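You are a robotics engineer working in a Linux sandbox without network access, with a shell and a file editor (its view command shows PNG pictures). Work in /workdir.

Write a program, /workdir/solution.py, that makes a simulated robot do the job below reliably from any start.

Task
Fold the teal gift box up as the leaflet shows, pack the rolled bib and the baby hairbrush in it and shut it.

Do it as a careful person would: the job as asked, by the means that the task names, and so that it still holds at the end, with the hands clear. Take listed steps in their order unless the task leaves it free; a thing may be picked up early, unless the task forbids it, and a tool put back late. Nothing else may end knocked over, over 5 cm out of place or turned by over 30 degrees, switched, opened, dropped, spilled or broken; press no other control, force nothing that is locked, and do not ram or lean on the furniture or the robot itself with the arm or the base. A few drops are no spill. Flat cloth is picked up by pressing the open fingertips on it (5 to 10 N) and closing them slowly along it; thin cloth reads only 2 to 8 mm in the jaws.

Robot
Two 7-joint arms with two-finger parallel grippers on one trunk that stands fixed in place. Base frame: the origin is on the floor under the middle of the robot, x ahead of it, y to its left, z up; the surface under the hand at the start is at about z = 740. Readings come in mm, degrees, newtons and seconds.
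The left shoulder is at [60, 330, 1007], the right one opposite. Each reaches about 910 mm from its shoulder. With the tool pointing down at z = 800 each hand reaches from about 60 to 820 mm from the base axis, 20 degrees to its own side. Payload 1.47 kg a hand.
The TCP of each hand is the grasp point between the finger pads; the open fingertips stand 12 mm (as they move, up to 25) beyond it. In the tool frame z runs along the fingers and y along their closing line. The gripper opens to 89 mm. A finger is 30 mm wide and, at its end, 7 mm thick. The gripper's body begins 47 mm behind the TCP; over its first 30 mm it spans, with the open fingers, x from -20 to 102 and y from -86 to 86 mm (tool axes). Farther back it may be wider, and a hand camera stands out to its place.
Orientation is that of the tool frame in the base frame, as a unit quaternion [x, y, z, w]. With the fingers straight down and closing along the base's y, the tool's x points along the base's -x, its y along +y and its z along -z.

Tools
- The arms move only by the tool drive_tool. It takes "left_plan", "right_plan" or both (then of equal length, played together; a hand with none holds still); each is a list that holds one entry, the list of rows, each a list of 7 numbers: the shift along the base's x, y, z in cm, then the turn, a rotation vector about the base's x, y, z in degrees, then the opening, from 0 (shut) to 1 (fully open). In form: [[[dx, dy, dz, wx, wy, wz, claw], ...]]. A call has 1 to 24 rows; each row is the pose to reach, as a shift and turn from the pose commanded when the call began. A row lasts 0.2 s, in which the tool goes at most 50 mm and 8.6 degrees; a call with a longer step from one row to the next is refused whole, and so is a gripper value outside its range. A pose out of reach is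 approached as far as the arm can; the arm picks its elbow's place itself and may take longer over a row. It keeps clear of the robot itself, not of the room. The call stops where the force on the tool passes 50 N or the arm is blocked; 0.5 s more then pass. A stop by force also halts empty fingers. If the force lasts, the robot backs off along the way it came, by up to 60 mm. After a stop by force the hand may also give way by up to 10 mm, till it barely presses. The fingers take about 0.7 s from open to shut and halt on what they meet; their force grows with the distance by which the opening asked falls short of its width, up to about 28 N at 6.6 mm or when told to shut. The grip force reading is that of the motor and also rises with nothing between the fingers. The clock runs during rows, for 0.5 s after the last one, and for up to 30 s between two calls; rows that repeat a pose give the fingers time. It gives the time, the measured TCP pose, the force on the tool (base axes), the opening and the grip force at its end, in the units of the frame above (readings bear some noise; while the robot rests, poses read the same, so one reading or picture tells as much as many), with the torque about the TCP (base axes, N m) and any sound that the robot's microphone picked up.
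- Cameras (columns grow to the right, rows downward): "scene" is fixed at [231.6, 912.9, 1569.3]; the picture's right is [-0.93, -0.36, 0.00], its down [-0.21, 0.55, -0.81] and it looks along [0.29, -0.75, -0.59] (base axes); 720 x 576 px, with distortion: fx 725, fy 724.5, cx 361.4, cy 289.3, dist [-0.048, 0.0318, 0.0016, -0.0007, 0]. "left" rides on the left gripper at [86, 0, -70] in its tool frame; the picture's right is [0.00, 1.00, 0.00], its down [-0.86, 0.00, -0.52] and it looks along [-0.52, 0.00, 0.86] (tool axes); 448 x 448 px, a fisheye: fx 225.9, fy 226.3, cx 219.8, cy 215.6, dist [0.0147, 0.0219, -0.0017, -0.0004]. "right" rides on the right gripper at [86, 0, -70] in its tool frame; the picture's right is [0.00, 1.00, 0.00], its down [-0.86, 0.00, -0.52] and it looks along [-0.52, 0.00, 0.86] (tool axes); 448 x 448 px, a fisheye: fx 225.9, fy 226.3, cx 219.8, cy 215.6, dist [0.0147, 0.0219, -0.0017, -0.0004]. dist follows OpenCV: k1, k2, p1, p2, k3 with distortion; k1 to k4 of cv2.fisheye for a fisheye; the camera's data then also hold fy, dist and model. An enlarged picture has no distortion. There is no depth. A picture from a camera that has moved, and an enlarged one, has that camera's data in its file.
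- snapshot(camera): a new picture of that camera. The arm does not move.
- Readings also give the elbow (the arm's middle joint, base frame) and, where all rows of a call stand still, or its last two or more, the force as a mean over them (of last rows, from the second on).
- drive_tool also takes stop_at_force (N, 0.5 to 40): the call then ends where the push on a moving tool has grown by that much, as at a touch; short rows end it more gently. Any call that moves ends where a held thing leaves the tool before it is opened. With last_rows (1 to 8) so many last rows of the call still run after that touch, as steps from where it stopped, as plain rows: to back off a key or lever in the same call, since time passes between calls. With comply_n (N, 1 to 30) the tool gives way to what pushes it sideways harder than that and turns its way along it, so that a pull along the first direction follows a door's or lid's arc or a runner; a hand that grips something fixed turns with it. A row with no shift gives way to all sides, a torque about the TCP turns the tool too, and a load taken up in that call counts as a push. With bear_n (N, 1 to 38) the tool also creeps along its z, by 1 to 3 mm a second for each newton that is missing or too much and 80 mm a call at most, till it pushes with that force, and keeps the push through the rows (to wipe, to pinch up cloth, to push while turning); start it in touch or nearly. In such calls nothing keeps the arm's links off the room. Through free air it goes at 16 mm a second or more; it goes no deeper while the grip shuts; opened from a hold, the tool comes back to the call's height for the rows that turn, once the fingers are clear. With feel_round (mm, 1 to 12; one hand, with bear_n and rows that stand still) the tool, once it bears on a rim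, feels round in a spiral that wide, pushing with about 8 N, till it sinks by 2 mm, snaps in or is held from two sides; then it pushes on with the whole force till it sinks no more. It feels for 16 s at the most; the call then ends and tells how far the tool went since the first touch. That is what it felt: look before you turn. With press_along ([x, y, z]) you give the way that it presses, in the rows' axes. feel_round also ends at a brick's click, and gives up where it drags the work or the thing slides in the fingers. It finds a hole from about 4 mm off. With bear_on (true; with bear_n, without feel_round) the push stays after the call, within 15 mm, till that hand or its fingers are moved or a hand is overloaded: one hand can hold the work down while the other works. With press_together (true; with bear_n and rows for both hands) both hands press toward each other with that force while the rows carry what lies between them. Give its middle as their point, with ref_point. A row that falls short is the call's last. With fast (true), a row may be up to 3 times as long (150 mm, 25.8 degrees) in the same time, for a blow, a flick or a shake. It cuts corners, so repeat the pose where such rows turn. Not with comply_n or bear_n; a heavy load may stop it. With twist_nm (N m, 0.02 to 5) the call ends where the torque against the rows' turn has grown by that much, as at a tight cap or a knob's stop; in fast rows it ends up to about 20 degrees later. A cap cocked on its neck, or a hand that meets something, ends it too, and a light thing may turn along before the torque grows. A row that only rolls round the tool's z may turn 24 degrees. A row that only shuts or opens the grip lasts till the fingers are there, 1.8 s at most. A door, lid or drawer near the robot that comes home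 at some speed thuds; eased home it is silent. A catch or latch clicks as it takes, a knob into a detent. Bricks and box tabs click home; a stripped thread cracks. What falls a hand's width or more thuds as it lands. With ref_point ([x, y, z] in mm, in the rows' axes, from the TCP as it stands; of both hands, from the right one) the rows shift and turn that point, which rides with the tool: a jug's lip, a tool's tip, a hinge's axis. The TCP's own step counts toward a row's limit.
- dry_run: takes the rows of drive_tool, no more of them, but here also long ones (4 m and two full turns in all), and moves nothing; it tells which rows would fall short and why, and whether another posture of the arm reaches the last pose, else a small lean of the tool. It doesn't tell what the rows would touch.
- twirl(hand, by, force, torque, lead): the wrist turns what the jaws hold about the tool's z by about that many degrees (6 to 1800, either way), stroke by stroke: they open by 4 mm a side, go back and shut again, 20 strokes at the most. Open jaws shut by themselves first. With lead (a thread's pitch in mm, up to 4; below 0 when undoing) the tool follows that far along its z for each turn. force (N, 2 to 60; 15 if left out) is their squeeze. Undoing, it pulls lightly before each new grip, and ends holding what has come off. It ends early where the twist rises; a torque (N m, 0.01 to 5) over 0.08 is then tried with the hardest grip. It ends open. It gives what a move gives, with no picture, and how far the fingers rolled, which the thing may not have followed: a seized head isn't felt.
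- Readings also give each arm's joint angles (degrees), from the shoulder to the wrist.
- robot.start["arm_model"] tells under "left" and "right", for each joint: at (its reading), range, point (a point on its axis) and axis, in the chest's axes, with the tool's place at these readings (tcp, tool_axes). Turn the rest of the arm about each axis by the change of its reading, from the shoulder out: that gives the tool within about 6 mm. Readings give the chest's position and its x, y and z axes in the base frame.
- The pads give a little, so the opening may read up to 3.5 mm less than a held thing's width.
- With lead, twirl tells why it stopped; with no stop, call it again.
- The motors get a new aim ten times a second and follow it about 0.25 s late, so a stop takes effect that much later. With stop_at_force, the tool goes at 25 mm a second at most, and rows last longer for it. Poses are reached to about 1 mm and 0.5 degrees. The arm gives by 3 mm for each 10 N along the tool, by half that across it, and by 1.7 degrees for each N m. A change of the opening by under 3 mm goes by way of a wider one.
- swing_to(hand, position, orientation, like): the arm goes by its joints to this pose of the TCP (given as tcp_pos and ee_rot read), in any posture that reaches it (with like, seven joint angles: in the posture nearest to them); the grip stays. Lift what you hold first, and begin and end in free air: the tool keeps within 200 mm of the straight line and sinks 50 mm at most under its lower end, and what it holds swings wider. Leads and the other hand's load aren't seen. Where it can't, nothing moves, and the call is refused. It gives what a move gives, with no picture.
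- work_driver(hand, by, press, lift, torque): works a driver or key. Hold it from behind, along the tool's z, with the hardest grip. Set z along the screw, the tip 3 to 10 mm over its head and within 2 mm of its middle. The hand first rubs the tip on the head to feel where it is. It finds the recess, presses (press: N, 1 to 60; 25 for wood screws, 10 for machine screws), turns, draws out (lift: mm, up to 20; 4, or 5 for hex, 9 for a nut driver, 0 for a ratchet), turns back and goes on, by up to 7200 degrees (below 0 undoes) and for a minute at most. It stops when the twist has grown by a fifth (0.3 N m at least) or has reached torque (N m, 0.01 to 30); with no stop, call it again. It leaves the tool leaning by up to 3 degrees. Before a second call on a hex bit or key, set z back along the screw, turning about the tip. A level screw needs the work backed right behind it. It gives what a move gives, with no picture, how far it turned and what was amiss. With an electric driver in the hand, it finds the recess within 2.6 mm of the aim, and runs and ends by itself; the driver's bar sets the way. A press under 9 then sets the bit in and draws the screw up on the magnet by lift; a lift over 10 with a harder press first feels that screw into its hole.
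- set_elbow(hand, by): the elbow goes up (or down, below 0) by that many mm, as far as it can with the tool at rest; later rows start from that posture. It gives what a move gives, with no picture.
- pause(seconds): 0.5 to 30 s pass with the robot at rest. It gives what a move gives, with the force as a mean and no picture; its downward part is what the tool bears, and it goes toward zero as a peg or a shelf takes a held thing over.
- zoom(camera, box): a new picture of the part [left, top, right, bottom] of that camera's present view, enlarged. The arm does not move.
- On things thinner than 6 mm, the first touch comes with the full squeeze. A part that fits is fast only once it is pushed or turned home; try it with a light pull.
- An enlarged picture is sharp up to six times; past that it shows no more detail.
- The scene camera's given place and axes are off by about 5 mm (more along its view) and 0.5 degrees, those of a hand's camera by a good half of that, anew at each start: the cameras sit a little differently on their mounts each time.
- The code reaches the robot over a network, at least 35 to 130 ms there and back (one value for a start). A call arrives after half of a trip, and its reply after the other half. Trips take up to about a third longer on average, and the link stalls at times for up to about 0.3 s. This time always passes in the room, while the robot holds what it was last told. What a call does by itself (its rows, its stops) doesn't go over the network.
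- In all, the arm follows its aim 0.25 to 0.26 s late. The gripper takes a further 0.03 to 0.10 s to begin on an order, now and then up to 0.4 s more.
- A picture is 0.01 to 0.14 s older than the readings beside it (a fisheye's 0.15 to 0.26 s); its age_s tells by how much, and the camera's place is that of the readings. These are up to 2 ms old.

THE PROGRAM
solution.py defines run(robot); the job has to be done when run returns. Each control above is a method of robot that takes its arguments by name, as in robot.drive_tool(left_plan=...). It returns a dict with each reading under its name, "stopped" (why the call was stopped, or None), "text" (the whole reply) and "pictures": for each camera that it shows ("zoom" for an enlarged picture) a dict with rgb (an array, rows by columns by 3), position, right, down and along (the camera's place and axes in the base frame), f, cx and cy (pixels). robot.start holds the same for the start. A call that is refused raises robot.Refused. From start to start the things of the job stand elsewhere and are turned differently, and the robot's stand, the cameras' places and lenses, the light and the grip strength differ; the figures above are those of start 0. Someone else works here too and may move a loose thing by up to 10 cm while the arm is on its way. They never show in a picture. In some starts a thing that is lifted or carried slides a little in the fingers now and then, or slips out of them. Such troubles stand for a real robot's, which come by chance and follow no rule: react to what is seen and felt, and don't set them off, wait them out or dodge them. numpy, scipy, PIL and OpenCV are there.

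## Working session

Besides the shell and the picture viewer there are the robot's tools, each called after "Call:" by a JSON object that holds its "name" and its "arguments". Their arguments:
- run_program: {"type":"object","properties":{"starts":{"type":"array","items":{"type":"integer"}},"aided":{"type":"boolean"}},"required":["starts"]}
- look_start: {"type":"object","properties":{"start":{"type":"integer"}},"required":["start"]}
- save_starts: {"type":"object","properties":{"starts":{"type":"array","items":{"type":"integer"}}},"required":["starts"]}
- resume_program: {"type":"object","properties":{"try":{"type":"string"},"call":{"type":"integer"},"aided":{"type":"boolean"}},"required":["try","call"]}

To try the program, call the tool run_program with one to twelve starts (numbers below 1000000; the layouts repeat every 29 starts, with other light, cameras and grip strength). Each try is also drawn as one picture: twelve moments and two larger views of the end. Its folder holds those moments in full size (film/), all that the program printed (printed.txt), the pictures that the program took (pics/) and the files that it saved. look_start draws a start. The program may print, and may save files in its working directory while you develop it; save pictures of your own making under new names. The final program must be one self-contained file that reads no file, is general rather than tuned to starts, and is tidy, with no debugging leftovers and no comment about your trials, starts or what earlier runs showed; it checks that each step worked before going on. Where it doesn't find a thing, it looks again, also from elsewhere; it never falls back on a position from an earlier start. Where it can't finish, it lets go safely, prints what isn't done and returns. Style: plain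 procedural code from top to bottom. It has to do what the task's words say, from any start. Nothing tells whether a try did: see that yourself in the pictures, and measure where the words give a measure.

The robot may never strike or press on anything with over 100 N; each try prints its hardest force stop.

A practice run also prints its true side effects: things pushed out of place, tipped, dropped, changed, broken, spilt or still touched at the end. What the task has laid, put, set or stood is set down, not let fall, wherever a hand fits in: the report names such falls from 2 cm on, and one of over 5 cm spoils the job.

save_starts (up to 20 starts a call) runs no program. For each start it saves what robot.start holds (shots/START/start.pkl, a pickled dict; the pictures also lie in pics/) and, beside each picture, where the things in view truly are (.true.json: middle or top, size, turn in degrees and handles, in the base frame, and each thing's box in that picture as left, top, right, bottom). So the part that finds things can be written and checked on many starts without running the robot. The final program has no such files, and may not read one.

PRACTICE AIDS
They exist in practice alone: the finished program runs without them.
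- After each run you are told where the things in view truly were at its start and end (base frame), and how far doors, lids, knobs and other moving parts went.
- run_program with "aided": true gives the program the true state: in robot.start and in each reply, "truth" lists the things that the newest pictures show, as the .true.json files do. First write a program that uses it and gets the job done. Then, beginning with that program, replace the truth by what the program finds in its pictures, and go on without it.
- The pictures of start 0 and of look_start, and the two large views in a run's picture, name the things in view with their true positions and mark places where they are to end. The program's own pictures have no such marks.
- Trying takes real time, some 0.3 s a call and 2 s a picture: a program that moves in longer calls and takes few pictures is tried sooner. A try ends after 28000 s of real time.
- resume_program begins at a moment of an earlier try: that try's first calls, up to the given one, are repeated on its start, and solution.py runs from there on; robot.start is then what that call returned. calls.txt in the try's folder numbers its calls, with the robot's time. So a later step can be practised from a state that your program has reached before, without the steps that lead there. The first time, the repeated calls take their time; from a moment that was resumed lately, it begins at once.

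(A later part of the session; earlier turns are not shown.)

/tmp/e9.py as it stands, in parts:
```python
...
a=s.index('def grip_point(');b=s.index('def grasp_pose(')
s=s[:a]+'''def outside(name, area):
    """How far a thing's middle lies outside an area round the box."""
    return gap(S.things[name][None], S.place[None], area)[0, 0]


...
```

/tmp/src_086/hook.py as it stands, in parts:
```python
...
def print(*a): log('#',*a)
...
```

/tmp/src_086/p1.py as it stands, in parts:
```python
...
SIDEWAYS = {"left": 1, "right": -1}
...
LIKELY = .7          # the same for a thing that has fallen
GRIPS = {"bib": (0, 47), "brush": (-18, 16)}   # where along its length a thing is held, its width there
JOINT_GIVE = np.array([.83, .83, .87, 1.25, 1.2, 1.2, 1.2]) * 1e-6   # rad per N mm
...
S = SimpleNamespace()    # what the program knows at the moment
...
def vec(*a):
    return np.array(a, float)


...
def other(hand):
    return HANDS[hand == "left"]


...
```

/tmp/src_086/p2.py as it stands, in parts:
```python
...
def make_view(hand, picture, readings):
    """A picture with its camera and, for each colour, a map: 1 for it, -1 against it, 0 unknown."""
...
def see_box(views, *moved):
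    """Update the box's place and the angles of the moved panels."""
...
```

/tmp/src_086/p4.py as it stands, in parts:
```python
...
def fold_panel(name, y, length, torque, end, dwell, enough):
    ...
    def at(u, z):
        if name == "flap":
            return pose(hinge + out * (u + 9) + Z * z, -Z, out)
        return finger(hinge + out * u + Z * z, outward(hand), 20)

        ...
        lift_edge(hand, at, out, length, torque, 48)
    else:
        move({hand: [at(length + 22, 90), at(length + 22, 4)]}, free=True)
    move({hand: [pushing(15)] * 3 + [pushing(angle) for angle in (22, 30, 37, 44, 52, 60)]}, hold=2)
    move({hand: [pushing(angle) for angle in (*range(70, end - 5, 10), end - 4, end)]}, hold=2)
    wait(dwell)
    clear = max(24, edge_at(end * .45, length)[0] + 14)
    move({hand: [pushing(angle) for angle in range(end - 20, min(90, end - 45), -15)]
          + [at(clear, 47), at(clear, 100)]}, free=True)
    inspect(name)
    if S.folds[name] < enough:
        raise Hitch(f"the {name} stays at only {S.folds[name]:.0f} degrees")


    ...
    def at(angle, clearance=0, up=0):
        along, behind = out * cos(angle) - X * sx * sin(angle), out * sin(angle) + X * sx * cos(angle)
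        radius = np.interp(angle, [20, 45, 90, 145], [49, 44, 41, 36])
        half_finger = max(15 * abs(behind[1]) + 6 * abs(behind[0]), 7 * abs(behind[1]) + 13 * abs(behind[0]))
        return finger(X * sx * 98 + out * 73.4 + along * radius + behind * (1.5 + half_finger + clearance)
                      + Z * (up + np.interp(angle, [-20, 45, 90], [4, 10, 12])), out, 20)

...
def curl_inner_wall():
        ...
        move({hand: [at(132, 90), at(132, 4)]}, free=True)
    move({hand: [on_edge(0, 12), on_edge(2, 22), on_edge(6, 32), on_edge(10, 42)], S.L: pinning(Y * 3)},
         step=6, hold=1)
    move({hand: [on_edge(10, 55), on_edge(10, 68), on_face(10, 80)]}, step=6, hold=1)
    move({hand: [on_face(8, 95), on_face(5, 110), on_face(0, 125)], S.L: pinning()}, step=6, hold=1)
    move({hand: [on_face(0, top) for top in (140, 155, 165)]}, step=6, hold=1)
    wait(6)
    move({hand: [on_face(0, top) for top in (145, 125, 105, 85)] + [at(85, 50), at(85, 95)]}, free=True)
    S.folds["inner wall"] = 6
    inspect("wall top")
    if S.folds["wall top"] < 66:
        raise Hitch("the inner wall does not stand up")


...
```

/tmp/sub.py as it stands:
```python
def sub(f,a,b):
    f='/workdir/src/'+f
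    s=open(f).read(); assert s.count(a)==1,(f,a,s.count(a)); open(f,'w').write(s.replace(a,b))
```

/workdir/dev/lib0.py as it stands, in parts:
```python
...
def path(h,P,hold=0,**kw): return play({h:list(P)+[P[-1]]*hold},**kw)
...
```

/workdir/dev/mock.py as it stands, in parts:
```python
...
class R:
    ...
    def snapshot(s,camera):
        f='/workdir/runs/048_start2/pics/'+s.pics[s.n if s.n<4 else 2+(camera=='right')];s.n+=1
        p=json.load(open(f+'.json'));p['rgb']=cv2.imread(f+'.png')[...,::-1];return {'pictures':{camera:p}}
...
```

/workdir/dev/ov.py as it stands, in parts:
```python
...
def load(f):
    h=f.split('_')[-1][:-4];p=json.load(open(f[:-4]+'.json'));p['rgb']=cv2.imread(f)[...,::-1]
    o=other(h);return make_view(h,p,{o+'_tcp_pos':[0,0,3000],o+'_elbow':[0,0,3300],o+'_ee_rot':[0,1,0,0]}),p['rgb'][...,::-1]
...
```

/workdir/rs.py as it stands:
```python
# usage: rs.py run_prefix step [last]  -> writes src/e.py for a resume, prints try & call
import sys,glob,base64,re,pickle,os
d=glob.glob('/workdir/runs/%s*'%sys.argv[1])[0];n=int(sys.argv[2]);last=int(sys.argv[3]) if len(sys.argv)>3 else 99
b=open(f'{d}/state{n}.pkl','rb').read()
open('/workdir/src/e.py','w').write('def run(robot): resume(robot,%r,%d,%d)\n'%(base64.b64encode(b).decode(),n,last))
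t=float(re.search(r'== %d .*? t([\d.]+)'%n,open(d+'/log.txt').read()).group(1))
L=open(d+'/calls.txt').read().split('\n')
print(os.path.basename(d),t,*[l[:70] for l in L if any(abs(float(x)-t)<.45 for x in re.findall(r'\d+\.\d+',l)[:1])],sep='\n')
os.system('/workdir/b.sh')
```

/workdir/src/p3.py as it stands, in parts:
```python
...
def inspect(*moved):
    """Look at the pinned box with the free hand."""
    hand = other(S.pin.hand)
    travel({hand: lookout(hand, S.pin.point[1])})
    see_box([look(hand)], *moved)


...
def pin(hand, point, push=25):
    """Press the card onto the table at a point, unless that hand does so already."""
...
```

View /workdir/tmp/a.png

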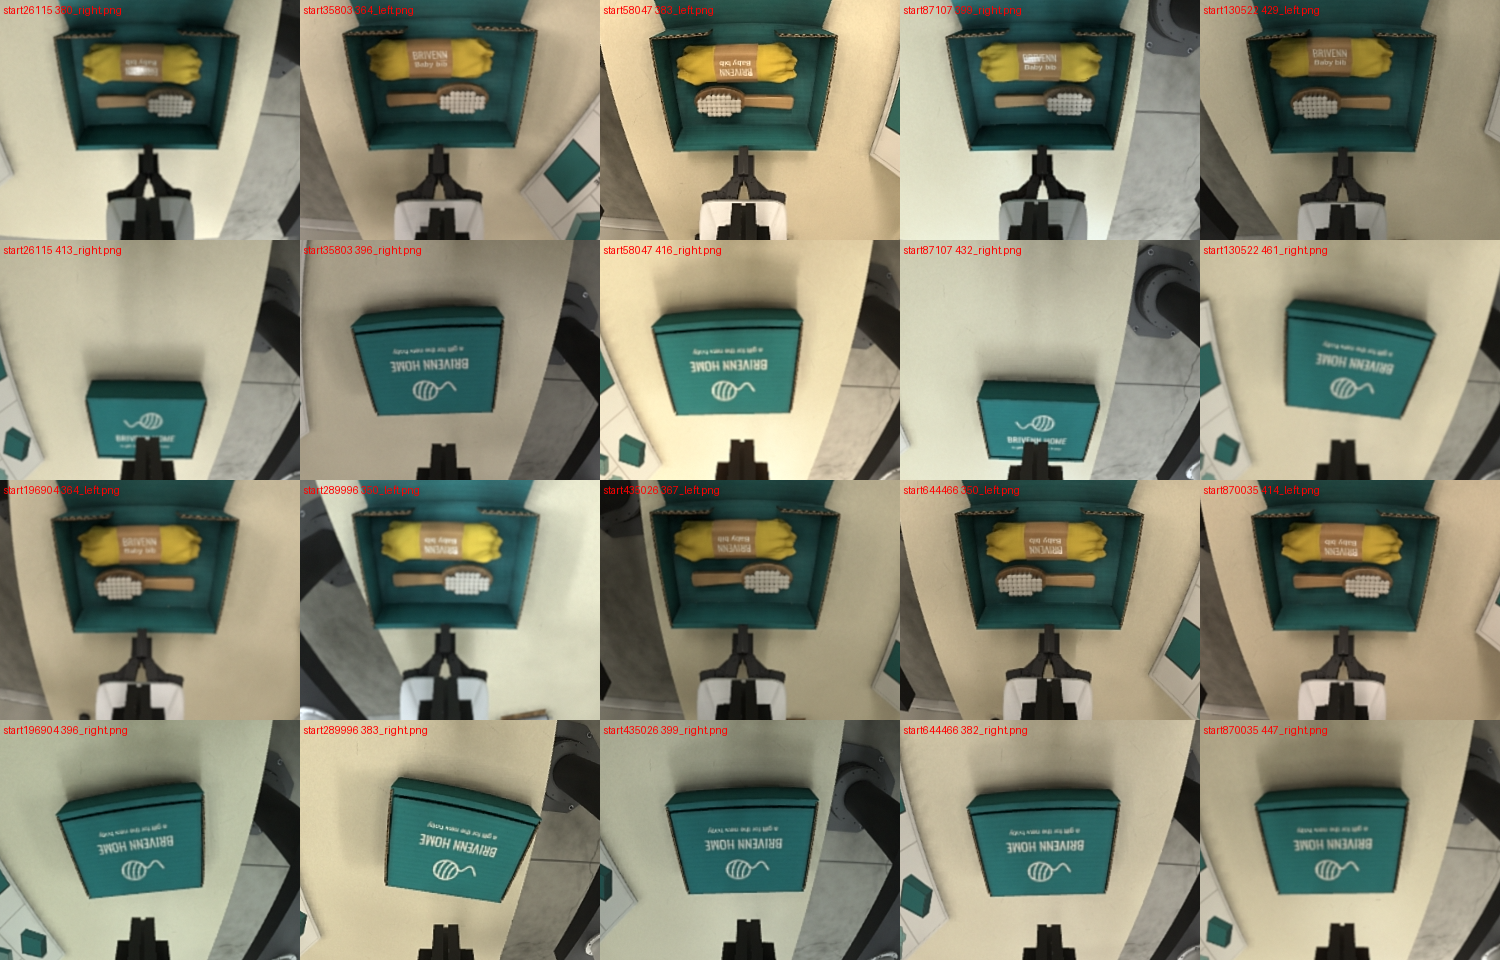

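View /workdir/tmp/b.png

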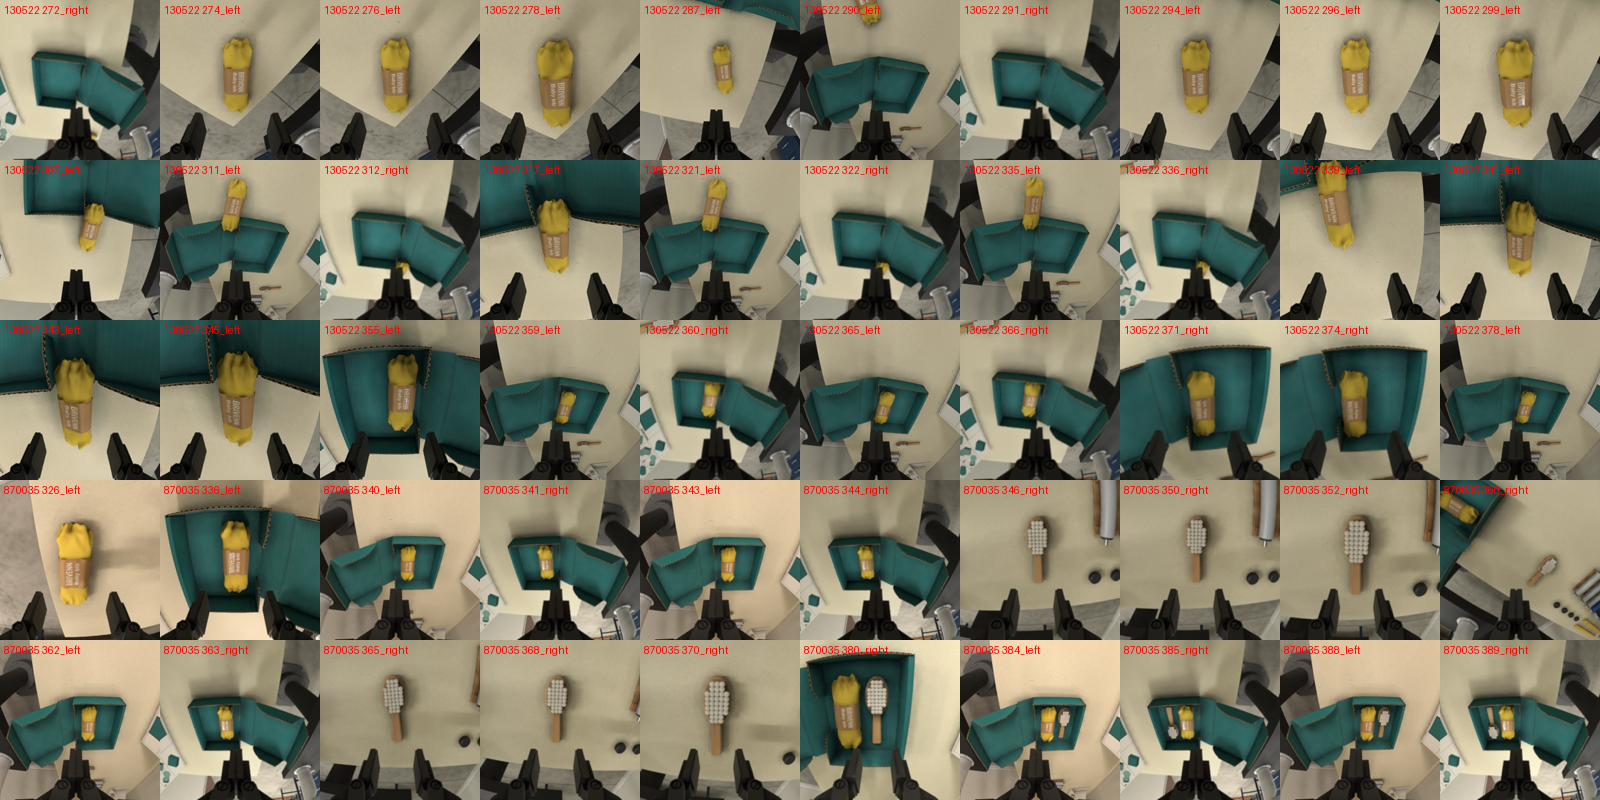

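```bash
cd /workdir; cp solution.py /tmp/solution_final_088.py; cp solution.py tmp/solution_final_088.py; grep -A6 pause runs/088_start87107/calls.txt | grep "pause\|snapshot" | sed -n 14,40p | tr '\n' ';'; ls runs/088_start87107/pics/*.png | sed 's/.*\///' | tr '\n' ' '
```

```text
65 132.3 s snapshot;68 142.4 s pause;71 146.6 s snapshot;82 167.2 s pause;85 171.6 s snapshot;88 181.0 s pause;91 185.2 s snapshot;112 229.6 s pause;115 233.6 s snapshot;165 326.0 s pause;168 330.4 s snapshot;182 357.9 s pause;185 361.5 s snapshot;199 387.6 s pause;202 391.3 s snapshot;212 416.1 s pause;215 420.3 s snapshot;225 444.9 s pause;228 449.4 s snapshot;240 471.7 s pause;244 482.4 s pause;249 496.6 s pause;252 501.0 s snapshot;255 513.1 s pause;258 520.9 s snapshot;376 725.5 s pause;378 731.4 s pause;000_left.png 000_right.png 000_scene.png 006_left.png 007_right.png 012_left.png 013_right.png 017_left.png 018_right.png 021_left.png 022_right.png 029_left.png 030_right.png 035_left.png 040_left.png 058_left.png 076_left.png 084_left.png 092_left.png 097_right.png 101_right.png 109_right.png 116_right.png 122_left.png 126_left.png 144_left.png 179_left.png 184_right.png 188_right.png 203_right.png 210_right.png 214_right.png 222_right.png 228_right.png 232_right.png 240_right.png 254_right.png 269_right.png 274_right.png 278_right.png 295_right.png 301_right.png 306_left.png 307_right.png 319_left.png 320_right.png 323_left.png 324_right.png 327_left.png 329_left.png 331_left.png 341_left.png 345_left.png 346_right.png 349_left.png 350_right.png 352_right.png 355_right.png 357_right.png 367_right.png 371_left.png 372_right.png 374_left.png 375_right.png 387_left.png 388_right.png 390_left.png 391_right.png 395_right.png 399_right.png 431_left.png 432_right.png 
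```

```bash
cd /workdir; cat > solution.py <<'E'
def run(robot):
    r = robot.snapshot(camera="right")
    for t in r.get("truth", []):
        if "flap" in t["name"] or t["name"].endswith("lid") or "back wall" in t["name"]:
            print(t["name"], t.get("now"), t.get("centre"))
E
python3 - <<'E'
from PIL import Image
W=Image.new('RGB',(1344,448))
for i,n in enumerate((188,203,210)):
    pass
import glob
for i,n in enumerate(('203','222','240')):
    W.paste(Image.open('/workdir/runs/088_start87107/pics/%s_right.png'%n).convert('RGB'),(448*i,0))
W.save('/workdir/tmp/a.png')
E
```

```text
(no output)
```

Call:
{"name": "resume_program", "arguments": {"try": "088_start87107", "call": 168, "aided": true}}

```text
start 87107: the program ran to its end; ended at 331 s after 1 calls; force stops 0; side effects: gift box lid is still touched; picture: runs/089_start87107/film.png
truly, at the start (base frame, mm): teal gift box middle [616.0, 114.0, 741.0], turned 166.0 degrees; rolled bib middle [632.0, 422.0, 753.0], turned 106.0 degrees; teal gift box inside top [616.0, 113.0, 743.0], turned 166.0 degrees; baby hairbrush middle [633.0, -307.0, 752.0], turned -141.0 degrees; teal gift box right lid wing middle [459.0, -58.0, 741.0], turned to 0.0 degrees (shut 90.0, open 0.0); teal gift box lid flap middle [547.0, -172.0, 741.0], turned to 0.0 degrees (shut 90.0, open 0.0); teal gift box lid middle [569.0, -81.0, 741.0], turned to 0.0 degrees (shut 90.0, open 0.0); teal gift box right front ear middle [521.0, 243.0, 741.0], turned to -0.0 degrees (shut 90.0, open 0.0); teal gift box right side middle [497.0, 143.0, 741.0], turned to 0.0 degrees (shut 90.0, open 0.0); teal gift box right back ear middle [473.0, 44.0, 741.0], turned to 0.0 degrees (shut 90.0, open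 0.0); teal gift box back wall middle [592.0, 14.0, 741.0], turned to -0.0 degrees (shut 90.0, open 0.0); teal gift box left lid wing middle [677.0, -111.0, 741.0], turned to 0.0 degrees (shut 90.0, open 0.0); teal gift box front wall middle [641.0, 215.0, 741.0], turned to -0.0 degrees (shut 90.0, open 0.0); teal gift box wall top middle [648.0, 244.0, 741.0], turned to -0.0 degrees (shut 90.0, open 0.0); thumb nut middle [525.0, -410.0, 748.0], turned 90.0 degrees; teal gift box inner wall middle [655.0, 272.0, 741.0], turned to -0.0 degrees (shut 90.0, open 0.0)
truly, at the end (base frame, mm): teal gift box middle [579.0, 108.0, 742.0], turned 174.0 degrees; rolled bib middle [632.0, 422.0, 753.0], turned 106.0 degrees; teal gift box inside top [578.0, 107.0, 743.0], turned 174.0 degrees; baby hairbrush middle [633.0, -307.0, 752.0], turned -141.0 degrees; teal gift box lid middle [558.0, -92.0, 741.0], turned to 0.0 degrees (shut 90.0, open 0.0); teal gift box back wall middle [568.0, 6.0, 741.0], turned to -0.1 degrees (shut 90.0, open 0.0); teal gift box lid flap middle [549.0, -174.0, 760.0], turned to 59.2 degrees (shut 90.0, open 0.0); teal gift box right lid wing middle [446.0, -83.0, 742.0], turned to 0.2 degrees (shut 90.0, open 0.0); teal gift box left lid wing middle [669.0, -107.0, 742.0], turned to 0.2 degrees (shut 90.0, open 0.0); teal gift box right back ear middle [503.0, 38.0, 769.0], turned to 80.2 degrees (shut 90.0, open 0.0); teal gift box left back ear middle [638.0, 23.0, 769.0], turned to 80.1 degrees (shut 90.0, open 0.0); teal gift box right side middle [482.0, 118.0, 768.0], turned to 88.8 degrees (shut 90.0, open 0.0); teal gift box left side middle [675.0, 98.0, 768.0], turned to 88.8 degrees (shut 90.0, open 0.0); teal gift box inner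 wall middle [586.0, 178.0, 769.0], turned to 96.3 degrees (shut 90.0, open 0.0); teal gift box wall top middle [586.0, 181.0, 795.0], turned to 82.9 degrees (shut 90.0, open 0.0); teal gift box front wall middle [587.0, 185.0, 768.0], turned to 89.5 degrees (shut 90.0, open 0.0)
truly, parts that move: teal gift box right lid wing turns from 90 (shut) to 0 (open) degrees: 0 at the start, 0 to 0.2 on the way, 0.2 at the end; teal gift box lid flap turns from 90 (shut) to 0 (open) degrees: 0 at the start, -0.1 to 106.2 on the way, 59.2 at the end; teal gift box lid turns from 90 (shut) to 0 (open) degrees: 0 at the start, -0.2 to 0.1 on the way, 0 at the end; teal gift box right front ear turns from 90 (shut) to 0 (open) degrees: -0 at the start, -14.8 to 142.4 on the way, 89.6 at the end; teal gift box right side turns from 90 (shut) to 0 (open) degrees: 0 at the start, 0 to 141.8 on the way, 88.8 at the end; teal gift box right back ear turns from 90 (shut) to 0 (open) degrees: 0 at the start, -14.8 to 141.6 on the way, 80.2 at the end; teal gift box back wall turns from 90 (shut) to 0 (open) degrees: -0 at the start, -0.1 to 0.2 on the way, -0.1 at the end; teal gift box left lid wing turns from 90 (shut) to 0 (open) degrees: 0 at the start, 0 to 0.2 on the way, 0.2 at the end
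teal gift box lid 0.0 [558.0, -92.0, 741.0]
teal gift box back wall -0.1 [568.0, 6.0, 741.0]
teal gift box lid flap 59.2 [549.0, -174.0, 760.0]
```

View /workdir/tmp/a.png

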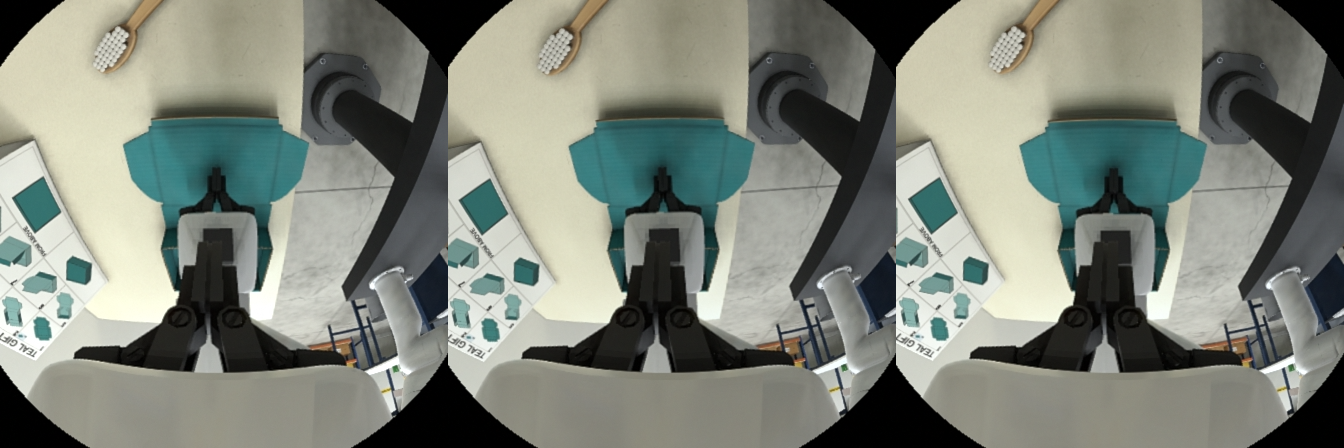

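```bash
cd /workdir; cp tmp/solution_final_088.py solution.py; python3 - <<'E'
import re,glob,collections,numpy as np
D=collections.defaultdict(list)
for f in sorted(glob.glob('/workdir/runs/0[67]*/log.txt')):
    for l in open(f):
        m=re.match(r'\s+see\((fold_panel|curl_inner_wall|fold_ear|lock_front|haul_lid|raise_back)\)',l)
        if l.startswith('=='): step=l.split()[1]
        if not m: continue
        key={'2':'fs','3':'ns','4':'ffe','5':'nfe','6':'fbe','7':'nbe','8':'wt','9':'fw','10':'f','11':'fw','12':'nw','13':'bw'}.get(step)
        for k,a,b in re.findall(r' (\w+)=(-?\d+)/(-?\d+)',l):
            if k==key: D[(int(step),k,m.group(1))].append((int(a),int(b)))
for k,v in sorted(D.items()):
    v=np.array(v);e=v[:,0]-v[:,1]
    print(k,len(v),'read',np.percentile(v[:,0],[0,5,50,100]),'true',np.percentile(v[:,1],[0,5,50,100]),'err',np.percentile(e,[0,5,50,95,100]).round(0))
print(sorted(D[(10,'f','fold_panel')])[:20])
E
```

```text
(2, 'fs', 'fold_panel') 46 read [80. 81. 82. 84.] true [81. 82. 83. 84.] err [-2. -1.  0.  0.  1.]
(3, 'ns', 'fold_panel') 51 read [20.  50.5 84.  86. ] true [19.  50.5 84.  85. ] err [-3. -1.  0.  1.  2.]
(4, 'ffe', 'fold_ear') 45 read [76. 77. 80. 81.] true [78. 79. 80. 82.] err [-4. -3.  0.  2.  2.]
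(5, 'nfe', 'fold_ear') 45 read [78. 79. 80. 81.] true [79. 79. 81. 83.] err [-4. -3. -1.  1.  1.]
(6, 'fbe', 'fold_ear') 45 read [80. 80. 80. 81.] true [79. 80. 81. 83.] err [-3. -2.  0.  1.  2.]
(7, 'nbe', 'fold_ear') 45 read [80. 80. 80. 81.] true [79. 80. 81. 83.] err [-3. -3. -1.  1.  1.]
(8, 'wt', 'curl_inner_wall') 45 read [75. 80. 85. 92.] true [88. 89. 91. 92.] err [-16. -12.  -6.   2.   3.]
(9, 'fw', 'lock_front') 45 read [87. 88. 91. 94.] true [90. 90. 90. 90.] err [-3. -2.  1.  3.  4.]
(10, 'f', 'fold_panel') 45 read [49. 50. 54. 63.] true [57. 57. 59. 60.] err [-9. -9. -4.  2.  3.]
(11, 'fw', 'fold_panel') 45 read [87. 91. 94. 98.] true [91. 92. 94. 98.] err [-6. -4.  0.  1.  1.]
(12, 'nw', 'fold_panel') 45 read [80.  88.2 91.  94. ] true [88. 90. 92. 94.] err [-12.  -3.   0.   1.   1.]
(13, 'bw', 'haul_lid') 44 read [15. 16. 17. 19.] true [18. 18. 19. 20.] err [-3. -2. -1.  0.  0.]
(13, 'bw', 'raise_back') 44 read [35.   35.15 37.   39.  ] true [36. 37. 37. 39.] err [-2. -2.  0.  1.  1.]
[(49, 58), (50, 57), (50, 58), (50, 59), (50, 59), (50, 59), (51, 59), (53, 58), (53, 58), (53, 58), (54, 57), (54, 58), (54, 58), (54, 58), (54, 59), (54, 59), (54, 59), (54, 59), (54, 59), (54, 59)]
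```

```bash
cd /workdir; python3 - <<'E'
import sys; sys.path.insert(0,'/tmp')
from sub import sub
sub('p4.py','''          + [at(clear, 47), at(clear, 100)]}, free=True)
    inspect(name)
''','''          + [at(clear, 47), at(clear, 100)]}, free=True)
    S.folds[name] = end * SPRING_BACK
    inspect(name)
''')
sub('p4.py','''    S.folds["inner wall"] = 6
    inspect("wall top")
''','''    S.folds.update({"wall top": 160 * SPRING_BACK, "inner wall": 6})
    inspect("wall top")
''')
sub('p1.py','''GRIPS = {''','''SPRING_BACK = .57    # the share of its bend that a crease keeps
GRIPS = {''')
E
sed -i 's/^SPRING_BACK = .57    # the share of its bend that a crease keeps/CREASE_KEEPS = .57   # the share of its bend that a crease keeps when let go/' src/p1.py; sed -i 's/SPRING_BACK/CREASE_KEEPS/' src/p4.py
echo 'STEPS=STEPS[:13]' > src/e.py; ./b.sh; grep -n CREASE_KEEPS solution.py
```

```text
06:59:16
27:CREASE_KEEPS = .57   # the share of its bend that a crease keeps when let go
1156:    S.folds[name] = end * CREASE_KEEPS
1240:    S.folds.update({"wall top": 160 * CREASE_KEEPS, "inner wall": 6})
```

Call:
{"name": "run_program", "arguments": {"starts": [87107,130522], "aided": true}}

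```text
start 87107: the program ran to its end; ended at 390 s after 195 calls; force stops 0; side effects: gift box lid is still touched; picture: runs/090_start87107/film.png
truly, at the start (base frame, mm): teal gift box middle [616.0, 114.0, 741.0], turned 166.0 degrees; rolled bib middle [632.0, 422.0, 753.0], turned 106.0 degrees; teal gift box inside top [616.0, 113.0, 743.0], turned 166.0 degrees; baby hairbrush middle [633.0, -307.0, 752.0], turned -141.0 degrees; teal gift box right lid wing middle [459.0, -58.0, 741.0], turned to 0.0 degrees (shut 90.0, open 0.0); teal gift box lid flap middle [547.0, -172.0, 741.0], turned to 0.0 degrees (shut 90.0, open 0.0); teal gift box lid middle [569.0, -81.0, 741.0], turned to 0.0 degrees (shut 90.0, open 0.0); teal gift box right front ear middle [521.0, 243.0, 741.0], turned to -0.0 degrees (shut 90.0, open 0.0); teal gift box right side middle [497.0, 143.0, 741.0], turned to 0.0 degrees (shut 90.0, open 0.0); teal gift box right back ear middle [473.0, 44.0, 741.0], turned to 0.0 degrees (shut 90.0, open 0.0); teal gift box back wall middle [592.0, 14.0, 741.0], turned to -0.0 degrees (shut 90.0, open 0.0); teal gift box left lid wing middle [677.0, -111.0, 741.0], turned to 0.0 degrees (shut 90.0, open 0.0); teal gift box front wall middle [641.0, 215.0, 741.0], turned to -0.0 degrees (shut 90.0, open 0.0); teal gift box wall top middle [648.0, 244.0, 741.0], turned to -0.0 degrees (shut 90.0, open 0.0); thumb nut middle [525.0, -410.0, 748.0], turned 90.0 degrees; teal gift box inner wall middle [655.0, 272.0, 741.0], turned to -0.0 degrees (shut 90.0, open 0.0)
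truly, at the end (base frame, mm): teal gift box middle [579.0, 106.0, 742.0], turned 174.0 degrees; rolled bib middle [632.0, 422.0, 753.0], turned 106.0 degrees; teal gift box inside top [579.0, 105.0, 743.0], turned 174.0 degrees; baby hairbrush middle [633.0, -307.0, 752.0], turned -141.0 degrees; teal gift box lid middle [559.0, -94.0, 741.0], turned to 0.1 degrees (shut 90.0, open 0.0); teal gift box back wall middle [569.0, 3.0, 741.0], turned to -0.1 degrees (shut 90.0, open 0.0); teal gift box left lid wing middle [647.0, -106.0, 761.0], turned to 97.5 degrees (shut 90.0, open 0.0); teal gift box right lid wing middle [468.0, -88.0, 762.0], turned to 92.2 degrees (shut 90.0, open 0.0); teal gift box lid flap middle [550.0, -176.0, 761.0], turned to 60.0 degrees (shut 90.0, open 0.0); teal gift box left back ear middle [639.0, 21.0, 769.0], turned to 79.7 degrees (shut 90.0, open 0.0); teal gift box right back ear middle [504.0, 36.0, 769.0], turned to 80.8 degrees (shut 90.0, open 0.0); teal gift box right side middle [483.0, 116.0, 768.0], turned to 88.8 degrees (shut 90.0, open 0.0); teal gift box left side middle [676.0, 96.0, 768.0], turned to 88.8 degrees (shut 90.0, open 0.0); teal gift box inner wall middle [587.0, 176.0, 769.0], turned to 96.3 degrees (shut 90.0, open 0.0); teal gift box wall top middle [587.0, 179.0, 795.0], turned to 82.8 degrees (shut 90.0, open 0.0); teal gift box front wall middle [587.0, 183.0, 768.0], turned to 89.5 degrees (shut 90.0, open 0.0)
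truly, parts that move: teal gift box right lid wing turns from 90 (shut) to 0 (open) degrees: 0 at the start, 0 to 160.2 on the way, 92.2 at the end; teal gift box lid flap turns from 90 (shut) to 0 (open) degrees: 0 at the start, -0.1 to 107.2 on the way, 60 at the end; teal gift box lid turns from 90 (shut) to 0 (open) degrees: 0 at the start, -0.2 to 0.1 on the way, 0.1 at the end; teal gift box right front ear turns from 90 (shut) to 0 (open) degrees: -0 at the start, -16.8 to 142.4 on the way, 89.6 at the end; teal gift box right side turns from 90 (shut) to 0 (open) degrees: 0 at the start, 0 to 142.2 on the way, 88.8 at the end; teal gift box right back ear turns from 90 (shut) to 0 (open) degrees: 0 at the start, -16.8 to 142.6 on the way, 80.8 at the end; teal gift box back wall turns from 90 (shut) to 0 (open) degrees: -0 at the start, -0.1 to 0.2 on the way, -0.1 at the end; teal gift box left lid wing turns from 90 (shut) to 0 (open) degrees: 0 at the start, 0 to 169.6 on the way, 97.5 at the end

start 130522: the program ran to its end; ended at 360 s after 185 calls; force stops 0; side effects: gift box lid is still touched; picture: runs/090_start130522/film.png
truly, at the start (base frame, mm): teal gift box middle [546.0, -85.0, 741.0], turned -9.0 degrees; rolled bib middle [408.0, 313.0, 753.0], turned 126.0 degrees; teal gift box inside top [546.0, -83.0, 743.0], turned -9.0 degrees; baby hairbrush middle [675.0, -408.0, 752.0], turned -1.0 degrees; teal gift box left lid wing middle [465.0, 134.0, 741.0], turned to 0.0 degrees (shut 90.0, open 0.0); teal gift box left back ear middle [440.0, 34.0, 741.0], turned to 0.0 degrees (shut 90.0, open 0.0); teal gift box lid middle [576.0, 114.0, 741.0], turned to 0.0 degrees (shut 90.0, open 0.0); teal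 gift box lid flap middle [590.0, 206.0, 741.0], turned to 0.0 degrees (shut 90.0, open 0.0); teal gift box left front ear middle [409.0, -168.0, 741.0], turned to -0.0 degrees (shut 90.0, open 0.0); teal gift box back wall middle [561.0, 17.0, 741.0], turned to -0.0 degrees (shut 90.0, open 0.0); teal gift box inner wall middle [522.0, -246.0, 741.0], turned to -0.0 degrees (shut 90.0, open 0.0); teal gift box wall top middle [526.0, -217.0, 741.0], turned to -0.0 degrees (shut 90.0, open 0.0); teal gift box front wall middle [531.0, -187.0, 741.0], turned to -0.0 degrees (shut 90.0, open 0.0); teal gift box left side middle [424.0, -67.0, 741.0], turned to 0.0 degrees (shut 90.0, open 0.0); teal gift box right lid wing middle [687.0, 100.0, 741.0], turned to 0.0 degrees (shut 90.0, open 0.0); thumb nut middle [425.0, -510.0, 748.0], turned 90.0 degrees
truly, at the end (base frame, mm): teal gift box middle [546.0, -85.0, 742.0], turned -8.0 degrees; rolled bib middle [408.0, 313.0, 753.0], turned 126.0 degrees; teal gift box inside top [546.0, -83.0, 743.0], turned -8.0 degrees; baby hairbrush middle [675.0, -408.0, 752.0], turned -1.0 degrees; teal gift box lid middle [575.0, 114.0, 741.0], turned to 0.1 degrees (shut 90.0, open 0.0); teal gift box back wall middle [561.0, 17.0, 741.0], turned to -0.1 degrees (shut 90.0, open 0.0); teal gift box right lid wing middle [665.0, 104.0, 762.0], turned to 93.2 degrees (shut 90.0, open 0.0); teal gift box left lid wing middle [485.0, 131.0, 762.0], turned to 90.9 degrees (shut 90.0, open 0.0); teal gift box lid flap middle [587.0, 197.0, 760.0], turned to 58.2 degrees (shut 90.0, open 0.0); teal gift box right back ear middle [624.0, -17.0, 769.0], turned to 80.4 degrees (shut 90.0, open 0.0); teal gift box left back ear middle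 [490.0, 2.0, 769.0], turned to 80.4 degrees (shut 90.0, open 0.0); teal gift box right side middle [642.0, -99.0, 768.0], turned to 88.9 degrees (shut 90.0, open 0.0); teal gift box left side middle [450.0, -71.0, 768.0], turned to 88.9 degrees (shut 90.0, open 0.0); teal gift box inner wall middle [535.0, -154.0, 769.0], turned to 95.1 degrees (shut 90.0, open 0.0); teal gift box wall top middle [535.0, -157.0, 795.0], turned to 84.0 degrees (shut 90.0, open 0.0); teal gift box front wall middle [534.0, -161.0, 768.0], turned to 89.5 degrees (shut 90.0, open 0.0)
truly, parts that move: teal gift box left lid wing turns from 90 (shut) to 0 (open) degrees: 0 at the start, 0 to 158.4 on the way, 90.9 at the end; teal gift box left back ear turns from 90 (shut) to 0 (open) degrees: 0 at the start, -13.8 to 142.4 on the way, 80.4 at the end; teal gift box lid turns from 90 (shut) to 0 (open) degrees: 0 at the start, -0.2 to 0.1 on the way, 0.1 at the end; teal gift box lid flap turns from 90 (shut) to 0 (open) degrees: 0 at the start, 0 to 104.3 on the way, 58.2 at the end; teal gift box left front ear turns from 90 (shut) to 0 (open) degrees: -0 at the start, -13.8 to 143.9 on the way, 89.6 at the end; teal gift box back wall turns from 90 (shut) to 0 (open) degrees: -0 at the start, -0.1 to 0.2 on the way, -0.1 at the end; teal gift box inner wall turns from 90 (shut) to 0 (open) degrees: -0 at the start, -0.2 to 107.4 on the way, 95.1 at the end; teal gift box wall top turns from 90 (shut) to 0 (open) degrees: -0 at the start, -0 to 155.7 on the way, 84 at the end
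```

```bash
cd /workdir; for d in runs/090_*; do grep "see(fold_panel\|see(curl\|^#" $d/log.txt | sed 's/ \[.*\] n/ n/' | cut -c1-130; done; ls dev | tr '\n' ' '; sed -n 1,40p dev/things.py | cut -c1-170
```

```text
  see(fold_panel) t68 n676 mis 3/3593 err -1.1 -0.3 y-0.0 fs=83/83
  see(fold_panel) t100 n460 mis 3/3335 err -1.0 -0.4 y0.2 fs=84/83 ns=83/83
  see(curl_inner_wall) t212 n324 mis 3/2681 err -1.1 0.4 y-0.8 fs=80/80 ns=81/80 wt=90/92
  see(fold_panel) t303 n362 mis 3/1601 err -1.2 2.1 y-0.7 f=60/58
  see(fold_panel) t331 n292 mis 3/1460 err -1.3 2.2 y-0.6 fw=93/93 f=60/58
  see(fold_panel) t359 n220 mis 4/1342 err -1.6 2.2 y-0.6 fw=93/93 f=61/58 nw=91/91
# The box is folded, packed and shut.
  see(fold_panel) t86 n498 mis 7/3557 err 0.0 -0.8 y0.2 fs=82/82
  see(fold_panel) t120 n484 mis 8/3261 err 0.2 -0.5 y-0.1 fs=81/82 ns=84/84
  see(curl_inner_wall) t237 n536 mis 4/2778 err 0.6 0.1 y0.1 fs=77/77 ns=81/81 wt=92/90
  see(fold_panel) t332 n344 mis 5/1585 err 0.7 0.3 y-0.3 f=60/60
  see(fold_panel) t360 n256 mis 8/1467 err 1.0 0.7 y-0.5 fw=96/98 f=63/60
  see(fold_panel) t390 n176 mis 11/1319 err 1.5 2.2 y-0.1 fw=98/98 f=61/60 nw=91/92
# The box is folded, packed and shut.
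b.sh drop.py e.py fitc.py kin.py l.sh lay.py lib0.py lib1.py m1.py m1_047.py mock.py mont.py ov.py rect.py things.py # test set for find_thing: (picture file, name, true place) wherever the thing is still at its start place and well in view
import sys;sys.path.insert(0,'/workdir/dev')
from ov import *
import re
NAMES={'bib':'rolled bib','brush':'baby hairbrush'}
def start_truth(s):
    T={}
    for f in glob.glob(f'/workdir/shots/{s%29}/pics/*.true.json'):
        for t in json.load(open(f))['things']: T[t['name']]=t
    return {n:vec(*T[k]['centre'][:2],T[k]['yaw']) for n,k in NAMES.items() if k in T}
def reset():
    S.table,S.side,S.place=740.,1,vec(0,0,0);S.mounts={h:np.zeros(6) for h in HANDS}
def build():
    reset();D=[]
    dirs=[(f'/workdir/shots/{s}',s) for s in range(29)]+[(d,int(d.split('start')[1])) for d in sorted(glob.glob('/workdir/runs/*')) if int(os.path.basename(d)[:3])>=48]
    for d,s in dirs:
        T=start_truth(s);seen=set()
        for f in sorted(glob.glob(d+'/pics/*_[lr]*.png')):
            p=json.load(open(f[:-4]+'.json'));key=tuple(np.round(np.r_[np.array(p['position'])/25,np.array(p['along'])*8]))
            if key in seen or (d.startswith('/workdir/runs') and '/000_' in f): continue
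            seen.add(key);v=None
            for n,t in T.items():
                ray=unit(vec(*t[:2],750)-p['position'])
                if ray@p['along']<cos(55) or np.linalg.norm(vec(*t[:2],750)-p['position'])>520: continue
                v=v or load(f)[0]
                a=agreement([v],[(grid(spread(60,10),spread(15,15),[10]),'clear',1)],t[None])[0]
                b=agreement([v],[(grid(spread(55,5),[0],[10]),'warm',1)],t[None])[0]
                dark=agreement([v],[(grid(spread(65,5),spread(15,15),[10]),'plain',1)],t[None])[0]
                if a>.99 and b>(.3 if n=='brush' else .7): D.append((f,n,t))
    pickle.dump(D,open('/workdir/tmp/things.pkl','wb'));print(len(D))
if __name__=='__main__': build()
```

```bash
cd /workdir; sed -n 1,30p dev/ov.py | cut -c1-200; cat > tmp/flat_test.py <<'E'
import sys;sys.path.insert(0,'/workdir/dev')
from ov import *
for d in sorted(glob.glob('/workdir/runs/090_*')):
    fs=sorted(glob.glob(d+'/pics/*_[lr]*.png'))
    # pictures from the end: flap-pin look, flap, far wing, near wing
    for name,end,state,pic in (('flap',102,11,fs[-4]),('far wing',162,11,fs[-3]),('near wing',162,12,fs[-2])):
        t,st,tr=pickle.load(open(d+'/state%d.pkl'%state,'rb'))
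        st.pop('start');vars(S).update(st)
        v=load(pic)[0]
        S.folds[name]=end*CREASE_KEEPS
        try: see_box([v],name);print(d[-10:],pic[-13:],name,'not yet folded, read',round(S.folds[name],1))
        except Hitch as e: print(name,'hitch',e,S.folds[name])
E
python3 tmp/flat_test.py
```

```text
# overlay: ov.py run state pic folds-dict
import sys,os,json,glob,pickle
exec(''.join(open(f'/workdir/src/p{i}.py').read() for i in (1,2,3,4)))
def load(f):
    h=f.split('_')[-1][:-4];p=json.load(open(f[:-4]+'.json'));p['rgb']=cv2.imread(f)[...,::-1]
    o=other(h);return make_view(h,p,{o+'_tcp_pos':[0,0,3000],o+'_elbow':[0,0,3300],o+'_ee_rot':[0,1,0,0]}),p['rgb'][...,::-1]
def state(d,n): vars(S).update(pickle.load(open(f'{d}/state{n}.pkl','rb'))[1])
def pix(v,P):
    e,A=camera(v);p=(P-e)@A.T;r=np.hypot(p[:,0],p[:,1]);return p[:,:2]*(bent(np.arctan2(r,p[:,2]),v.dist)/r)[:,None]*v.focal+v.centre
def draw(v,im,k=2):
    im=cv2.resize(im,None,fx=k,fy=k,interpolation=cv2.INTER_CUBIC)
    for c,_ in folded(S.folds).values():
        P=np.vstack([np.linspace(a,b,8) for a,b in zip(c,np.roll(c,-1,0))])
        cv2.polylines(im,[((pix(v,to_base(P))+.5)*k*8).astype(np.int32)],True,(0,0,255),1,cv2.LINE_AA,3)
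    return im
if __name__=='__main__':
    d=glob.glob('/workdir/runs/%s*'%sys.argv[1])[0];state(d,sys.argv[2]);out=[]
    if len(sys.argv)>4: S.folds.update(eval(sys.argv[4]))
    for n in sys.argv[3].split(','):
        v,im=load(glob.glob(f'{d}/pics/{n}_*.png')[0]);out.append(draw(v,im)[:700])
    cv2.imwrite('/workdir/tmp/a.png',np.hstack(out))
flap hitch the box does not look as it should 3.2931818995645643
far wing hitch the box does not look as it should 5.172705886199574
near wing hitch the box does not look as it should 1.2788873837561676
flap hitch the box does not look as it should 0.6700577538796806
far wing hitch the box does not look as it should 5.166696050923226
near wing hitch the box does not look as it should 3.114642985918606
```

```bash
cd /workdir; cat > tmp/flat_test.py <<'E'
import sys;sys.path.insert(0,'/workdir/dev')
from ov import *
def load2(f):
    h=f.split('_')[-1][:-4];p=json.load(open(f[:-4]+'.json'));p['rgb']=cv2.imread(f)[...,::-1]
    o=other(h);at,turn,_=S.pin.pose;w=at-turn.apply(Z*246)
    return make_view(h,p,{o+'_tcp_pos':at,o+'_elbow':(w+vec(60,330*SIDEWAYS[o],1007))/2+Z*250,o+'_ee_rot':turn.as_quat()})
for d in sorted(glob.glob('/workdir/runs/090_*')):
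    fs=sorted(glob.glob(d+'/pics/*_[lr]*.png'))
    for name,end,n,pic in (('flap',102,11,fs[-4]),('far wing',162,11,fs[-3]),('near wing',162,12,fs[-2])):
        state(d,n);v=load2(pic)
        S.folds[name]=end*CREASE_KEEPS
        try: see_box([v],name);print(d[-10:],pic[-13:],name,'not yet folded, read',round(S.folds[name],1))
        except Hitch as e: print(name,'hitch',e,S.folds[name])
E
python3 tmp/flat_test.py; cat dt.sh dl.sh | cut -c1-260; ls runs/085_start8/pics/*.png | sed 's/.*\///' | tr '\n' ' ' | cut -c1-600; grep -n "DROPPED\|slope\|find\|^#" runs/085_start8/log.txt | cut -c1-200 | tail -22
```

```text
tart130522 /177_left.png flap not yet folded, read 3.0
tart130522 /192_left.png far wing not yet folded, read 4.0
tart130522 /206_left.png near wing not yet folded, read 1.1
start87107 189_right.png flap not yet folded, read 2.4
start87107 204_right.png far wing not yet folded, read 7.8
start87107 219_right.png near wing not yet folded, read 3.5
#!/bin/bash
# dt.sh RUN STEP name y list
cd /workdir; python3 rs.py $1 $2 $2; cat dev/drop.py >> src/e.py; printf "_r2=run\ndef run(robot):\n    _r2(robot);drops('$3',$4,[$5])\n" >> src/e.py; ./b.sh
cut -c1-130 $(ls -d /workdir/runs/* | tail -1)/log.txt | grep -E 'DROPPED|RESULT|Could not|While|!|False|Error|slope [a-z]+ \((-?[1-9]|0, [1-9])' | grep -v ': dropped' | head -${1:-36}
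304_left.png 307_left.png 308_right.png 310_left.png 313_left.png 315_left.png 327_left.png 331_left.png 332_right.png 336_right.png 340_right.png 342_right.png 344_right.png 353_right.png 357_left.png 358_right.png 363_right.png 365_right.png 374_right.png 378_left.png 379_right.png 382_right.png 384_right.png 386_right.png 397_right.png 401_left.png 402_right.png 405_right.png 408_left.png 409_right.png 412_right.png 415_left.png 416_right.png 420_right.png 423_left.png 424_right.png 427_right.png 430_left.png 431_right.png 434_right.png 437_left.png 438_right.png 444_left.png 445_right.png 
74:  find bib True [ 520.6 -120.7  218.7] (0, 0) 0.41 0.73 0.45 0.79 err [-0.4 -0.7] -3 tilt 45
75:  find bib False [ 520.6 -120.7  218.7] (0, 0) 0.43 0.58 err [-0.4 -0.7] -3 tilt 45
76:  find bib True [ 520.7 -121.    38.1] (0, 0) 0.41 0.73 0.41 0.79 err [-0.3 -1. ] -4 tilt 45
77:  find bib False [ 520.7 -121.    38.1] (0, 0) 0.43 0.56 err [-0.3 -1. ] -4 tilt 45
78:  find bib True [ 519.9 -120.3   35.4] (0, 0) 0.42 0.72 0.41 0.78 err [-1.1 -0.3] -7 tilt 45
79:  find bib False [ 519.9 -120.3   35.4] (0, 0) 0.44 0.58 err [-1.1 -0.3] -7 tilt 45
80:  find bib True [ 520.2 -121.1  218.8] (0, 0) 0.42 0.73 0.42 0.78 err [-0.8 -1.1] -3 tilt 45
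81:  find bib False [ 520.2 -121.1  218.8] (0, 0) 0.41 0.57 err [-0.8 -1.1] -3 tilt 45
82:  find bib True [ 520.3 -120.2  219.1] (0, 0) 0.42 0.73 0.41 0.79 err [-0.7 -0.2] -3 tilt 45
83:# Could not pack bib: the bib could not be made out
85:  slope bib (0, 0) [ 520.3 -120.2  219.1] 0.35 0.38 0.41 0.42 0.42 0.51 0.51 0.54 0.54 0.52 0.52 0.36 0.36
86:  find bib False [ 520.3 -120.2  219.1] (0, 0) 0.42 0.56 err [-0.7 -0.2] -3 tilt 45
87:  find bib True [ 519.7 -121.   218.5] (0, 0) 0.42 0.73 0.41 0.79 err [-1.3 -1. ] -3 tilt 45
88:  find bib False [ 519.7 -121.   218.5] (0, 0) 0.42 0.58 err [-1.3 -1. ] -3 tilt 45
89:  find bib True [ 521.2 -121.4  218.2] (0, 0) 0.42 0.73 0.42 0.80 err [ 0.2 -1.4] -4 tilt 45
90:  find bib False [ 521.2 -121.4  218.2] (0, 0) 0.41 0.56 err [ 0.2 -1.4] -4 tilt 45
91:  find bib True [ 520.2 -120.5  219.1] (0, 0) 0.42 0.72 0.40 0.78 err [-0.8 -0.5] -3 tilt 45
92:  find bib False [ 520.2 -120.5  219.1] (0, 0) 0.43 0.56 err [-0.8 -0.5] -3 tilt 45
93:  find bib True [ 520.9 -120.8   38.2] (0, 0) 0.42 0.73 0.42 0.79 err [-0.1 -0.8] -4 tilt 45
94:  find bib False [ 520.9 -120.8   38.2] (0, 0) 0.43 0.57 err [-0.1 -0.8] -4 tilt 45
95:  find bib True [ 520.1 -120.4  218.6] (0, 0) 0.41 0.72 0.40 0.78 err [-0.9 -0.4] -3 tilt 45
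96:# Could not pack bib: the bib could not be made out
```

```bash
cd /workdir; echo > src/e.py; cat src/p[0-9].py > solution.py; md5sum solution.py tmp/solution_final_088.py; diff solution.py tmp/solution_final_088.py; wc solution.py; awk '{ if (length($0) > 115) print FILENAME": "FNR": "length($0) }' solution.py; python3 -m pyflakes solution.py 2>&1 | head; python3 -c "import ast;ast.parse(open('solution.py').read())"
```

```text
d731736f22d13689e718cfb61dce2502  solution.py
f7995851b29e125980b6880eb87d80be  tmp/solution_final_088.py
27d26
< CREASE_KEEPS = .57   # the share of its bend that a crease keeps when let go
1156d1154
<     S.folds[name] = end * CREASE_KEEPS
1240c1238
<     S.folds.update({"wall top": 160 * CREASE_KEEPS, "inner wall": 6})
---
>     S.folds["inner wall"] = 6
 1582  9518 71663 solution.py
python3.13: No module named pyflakes
```

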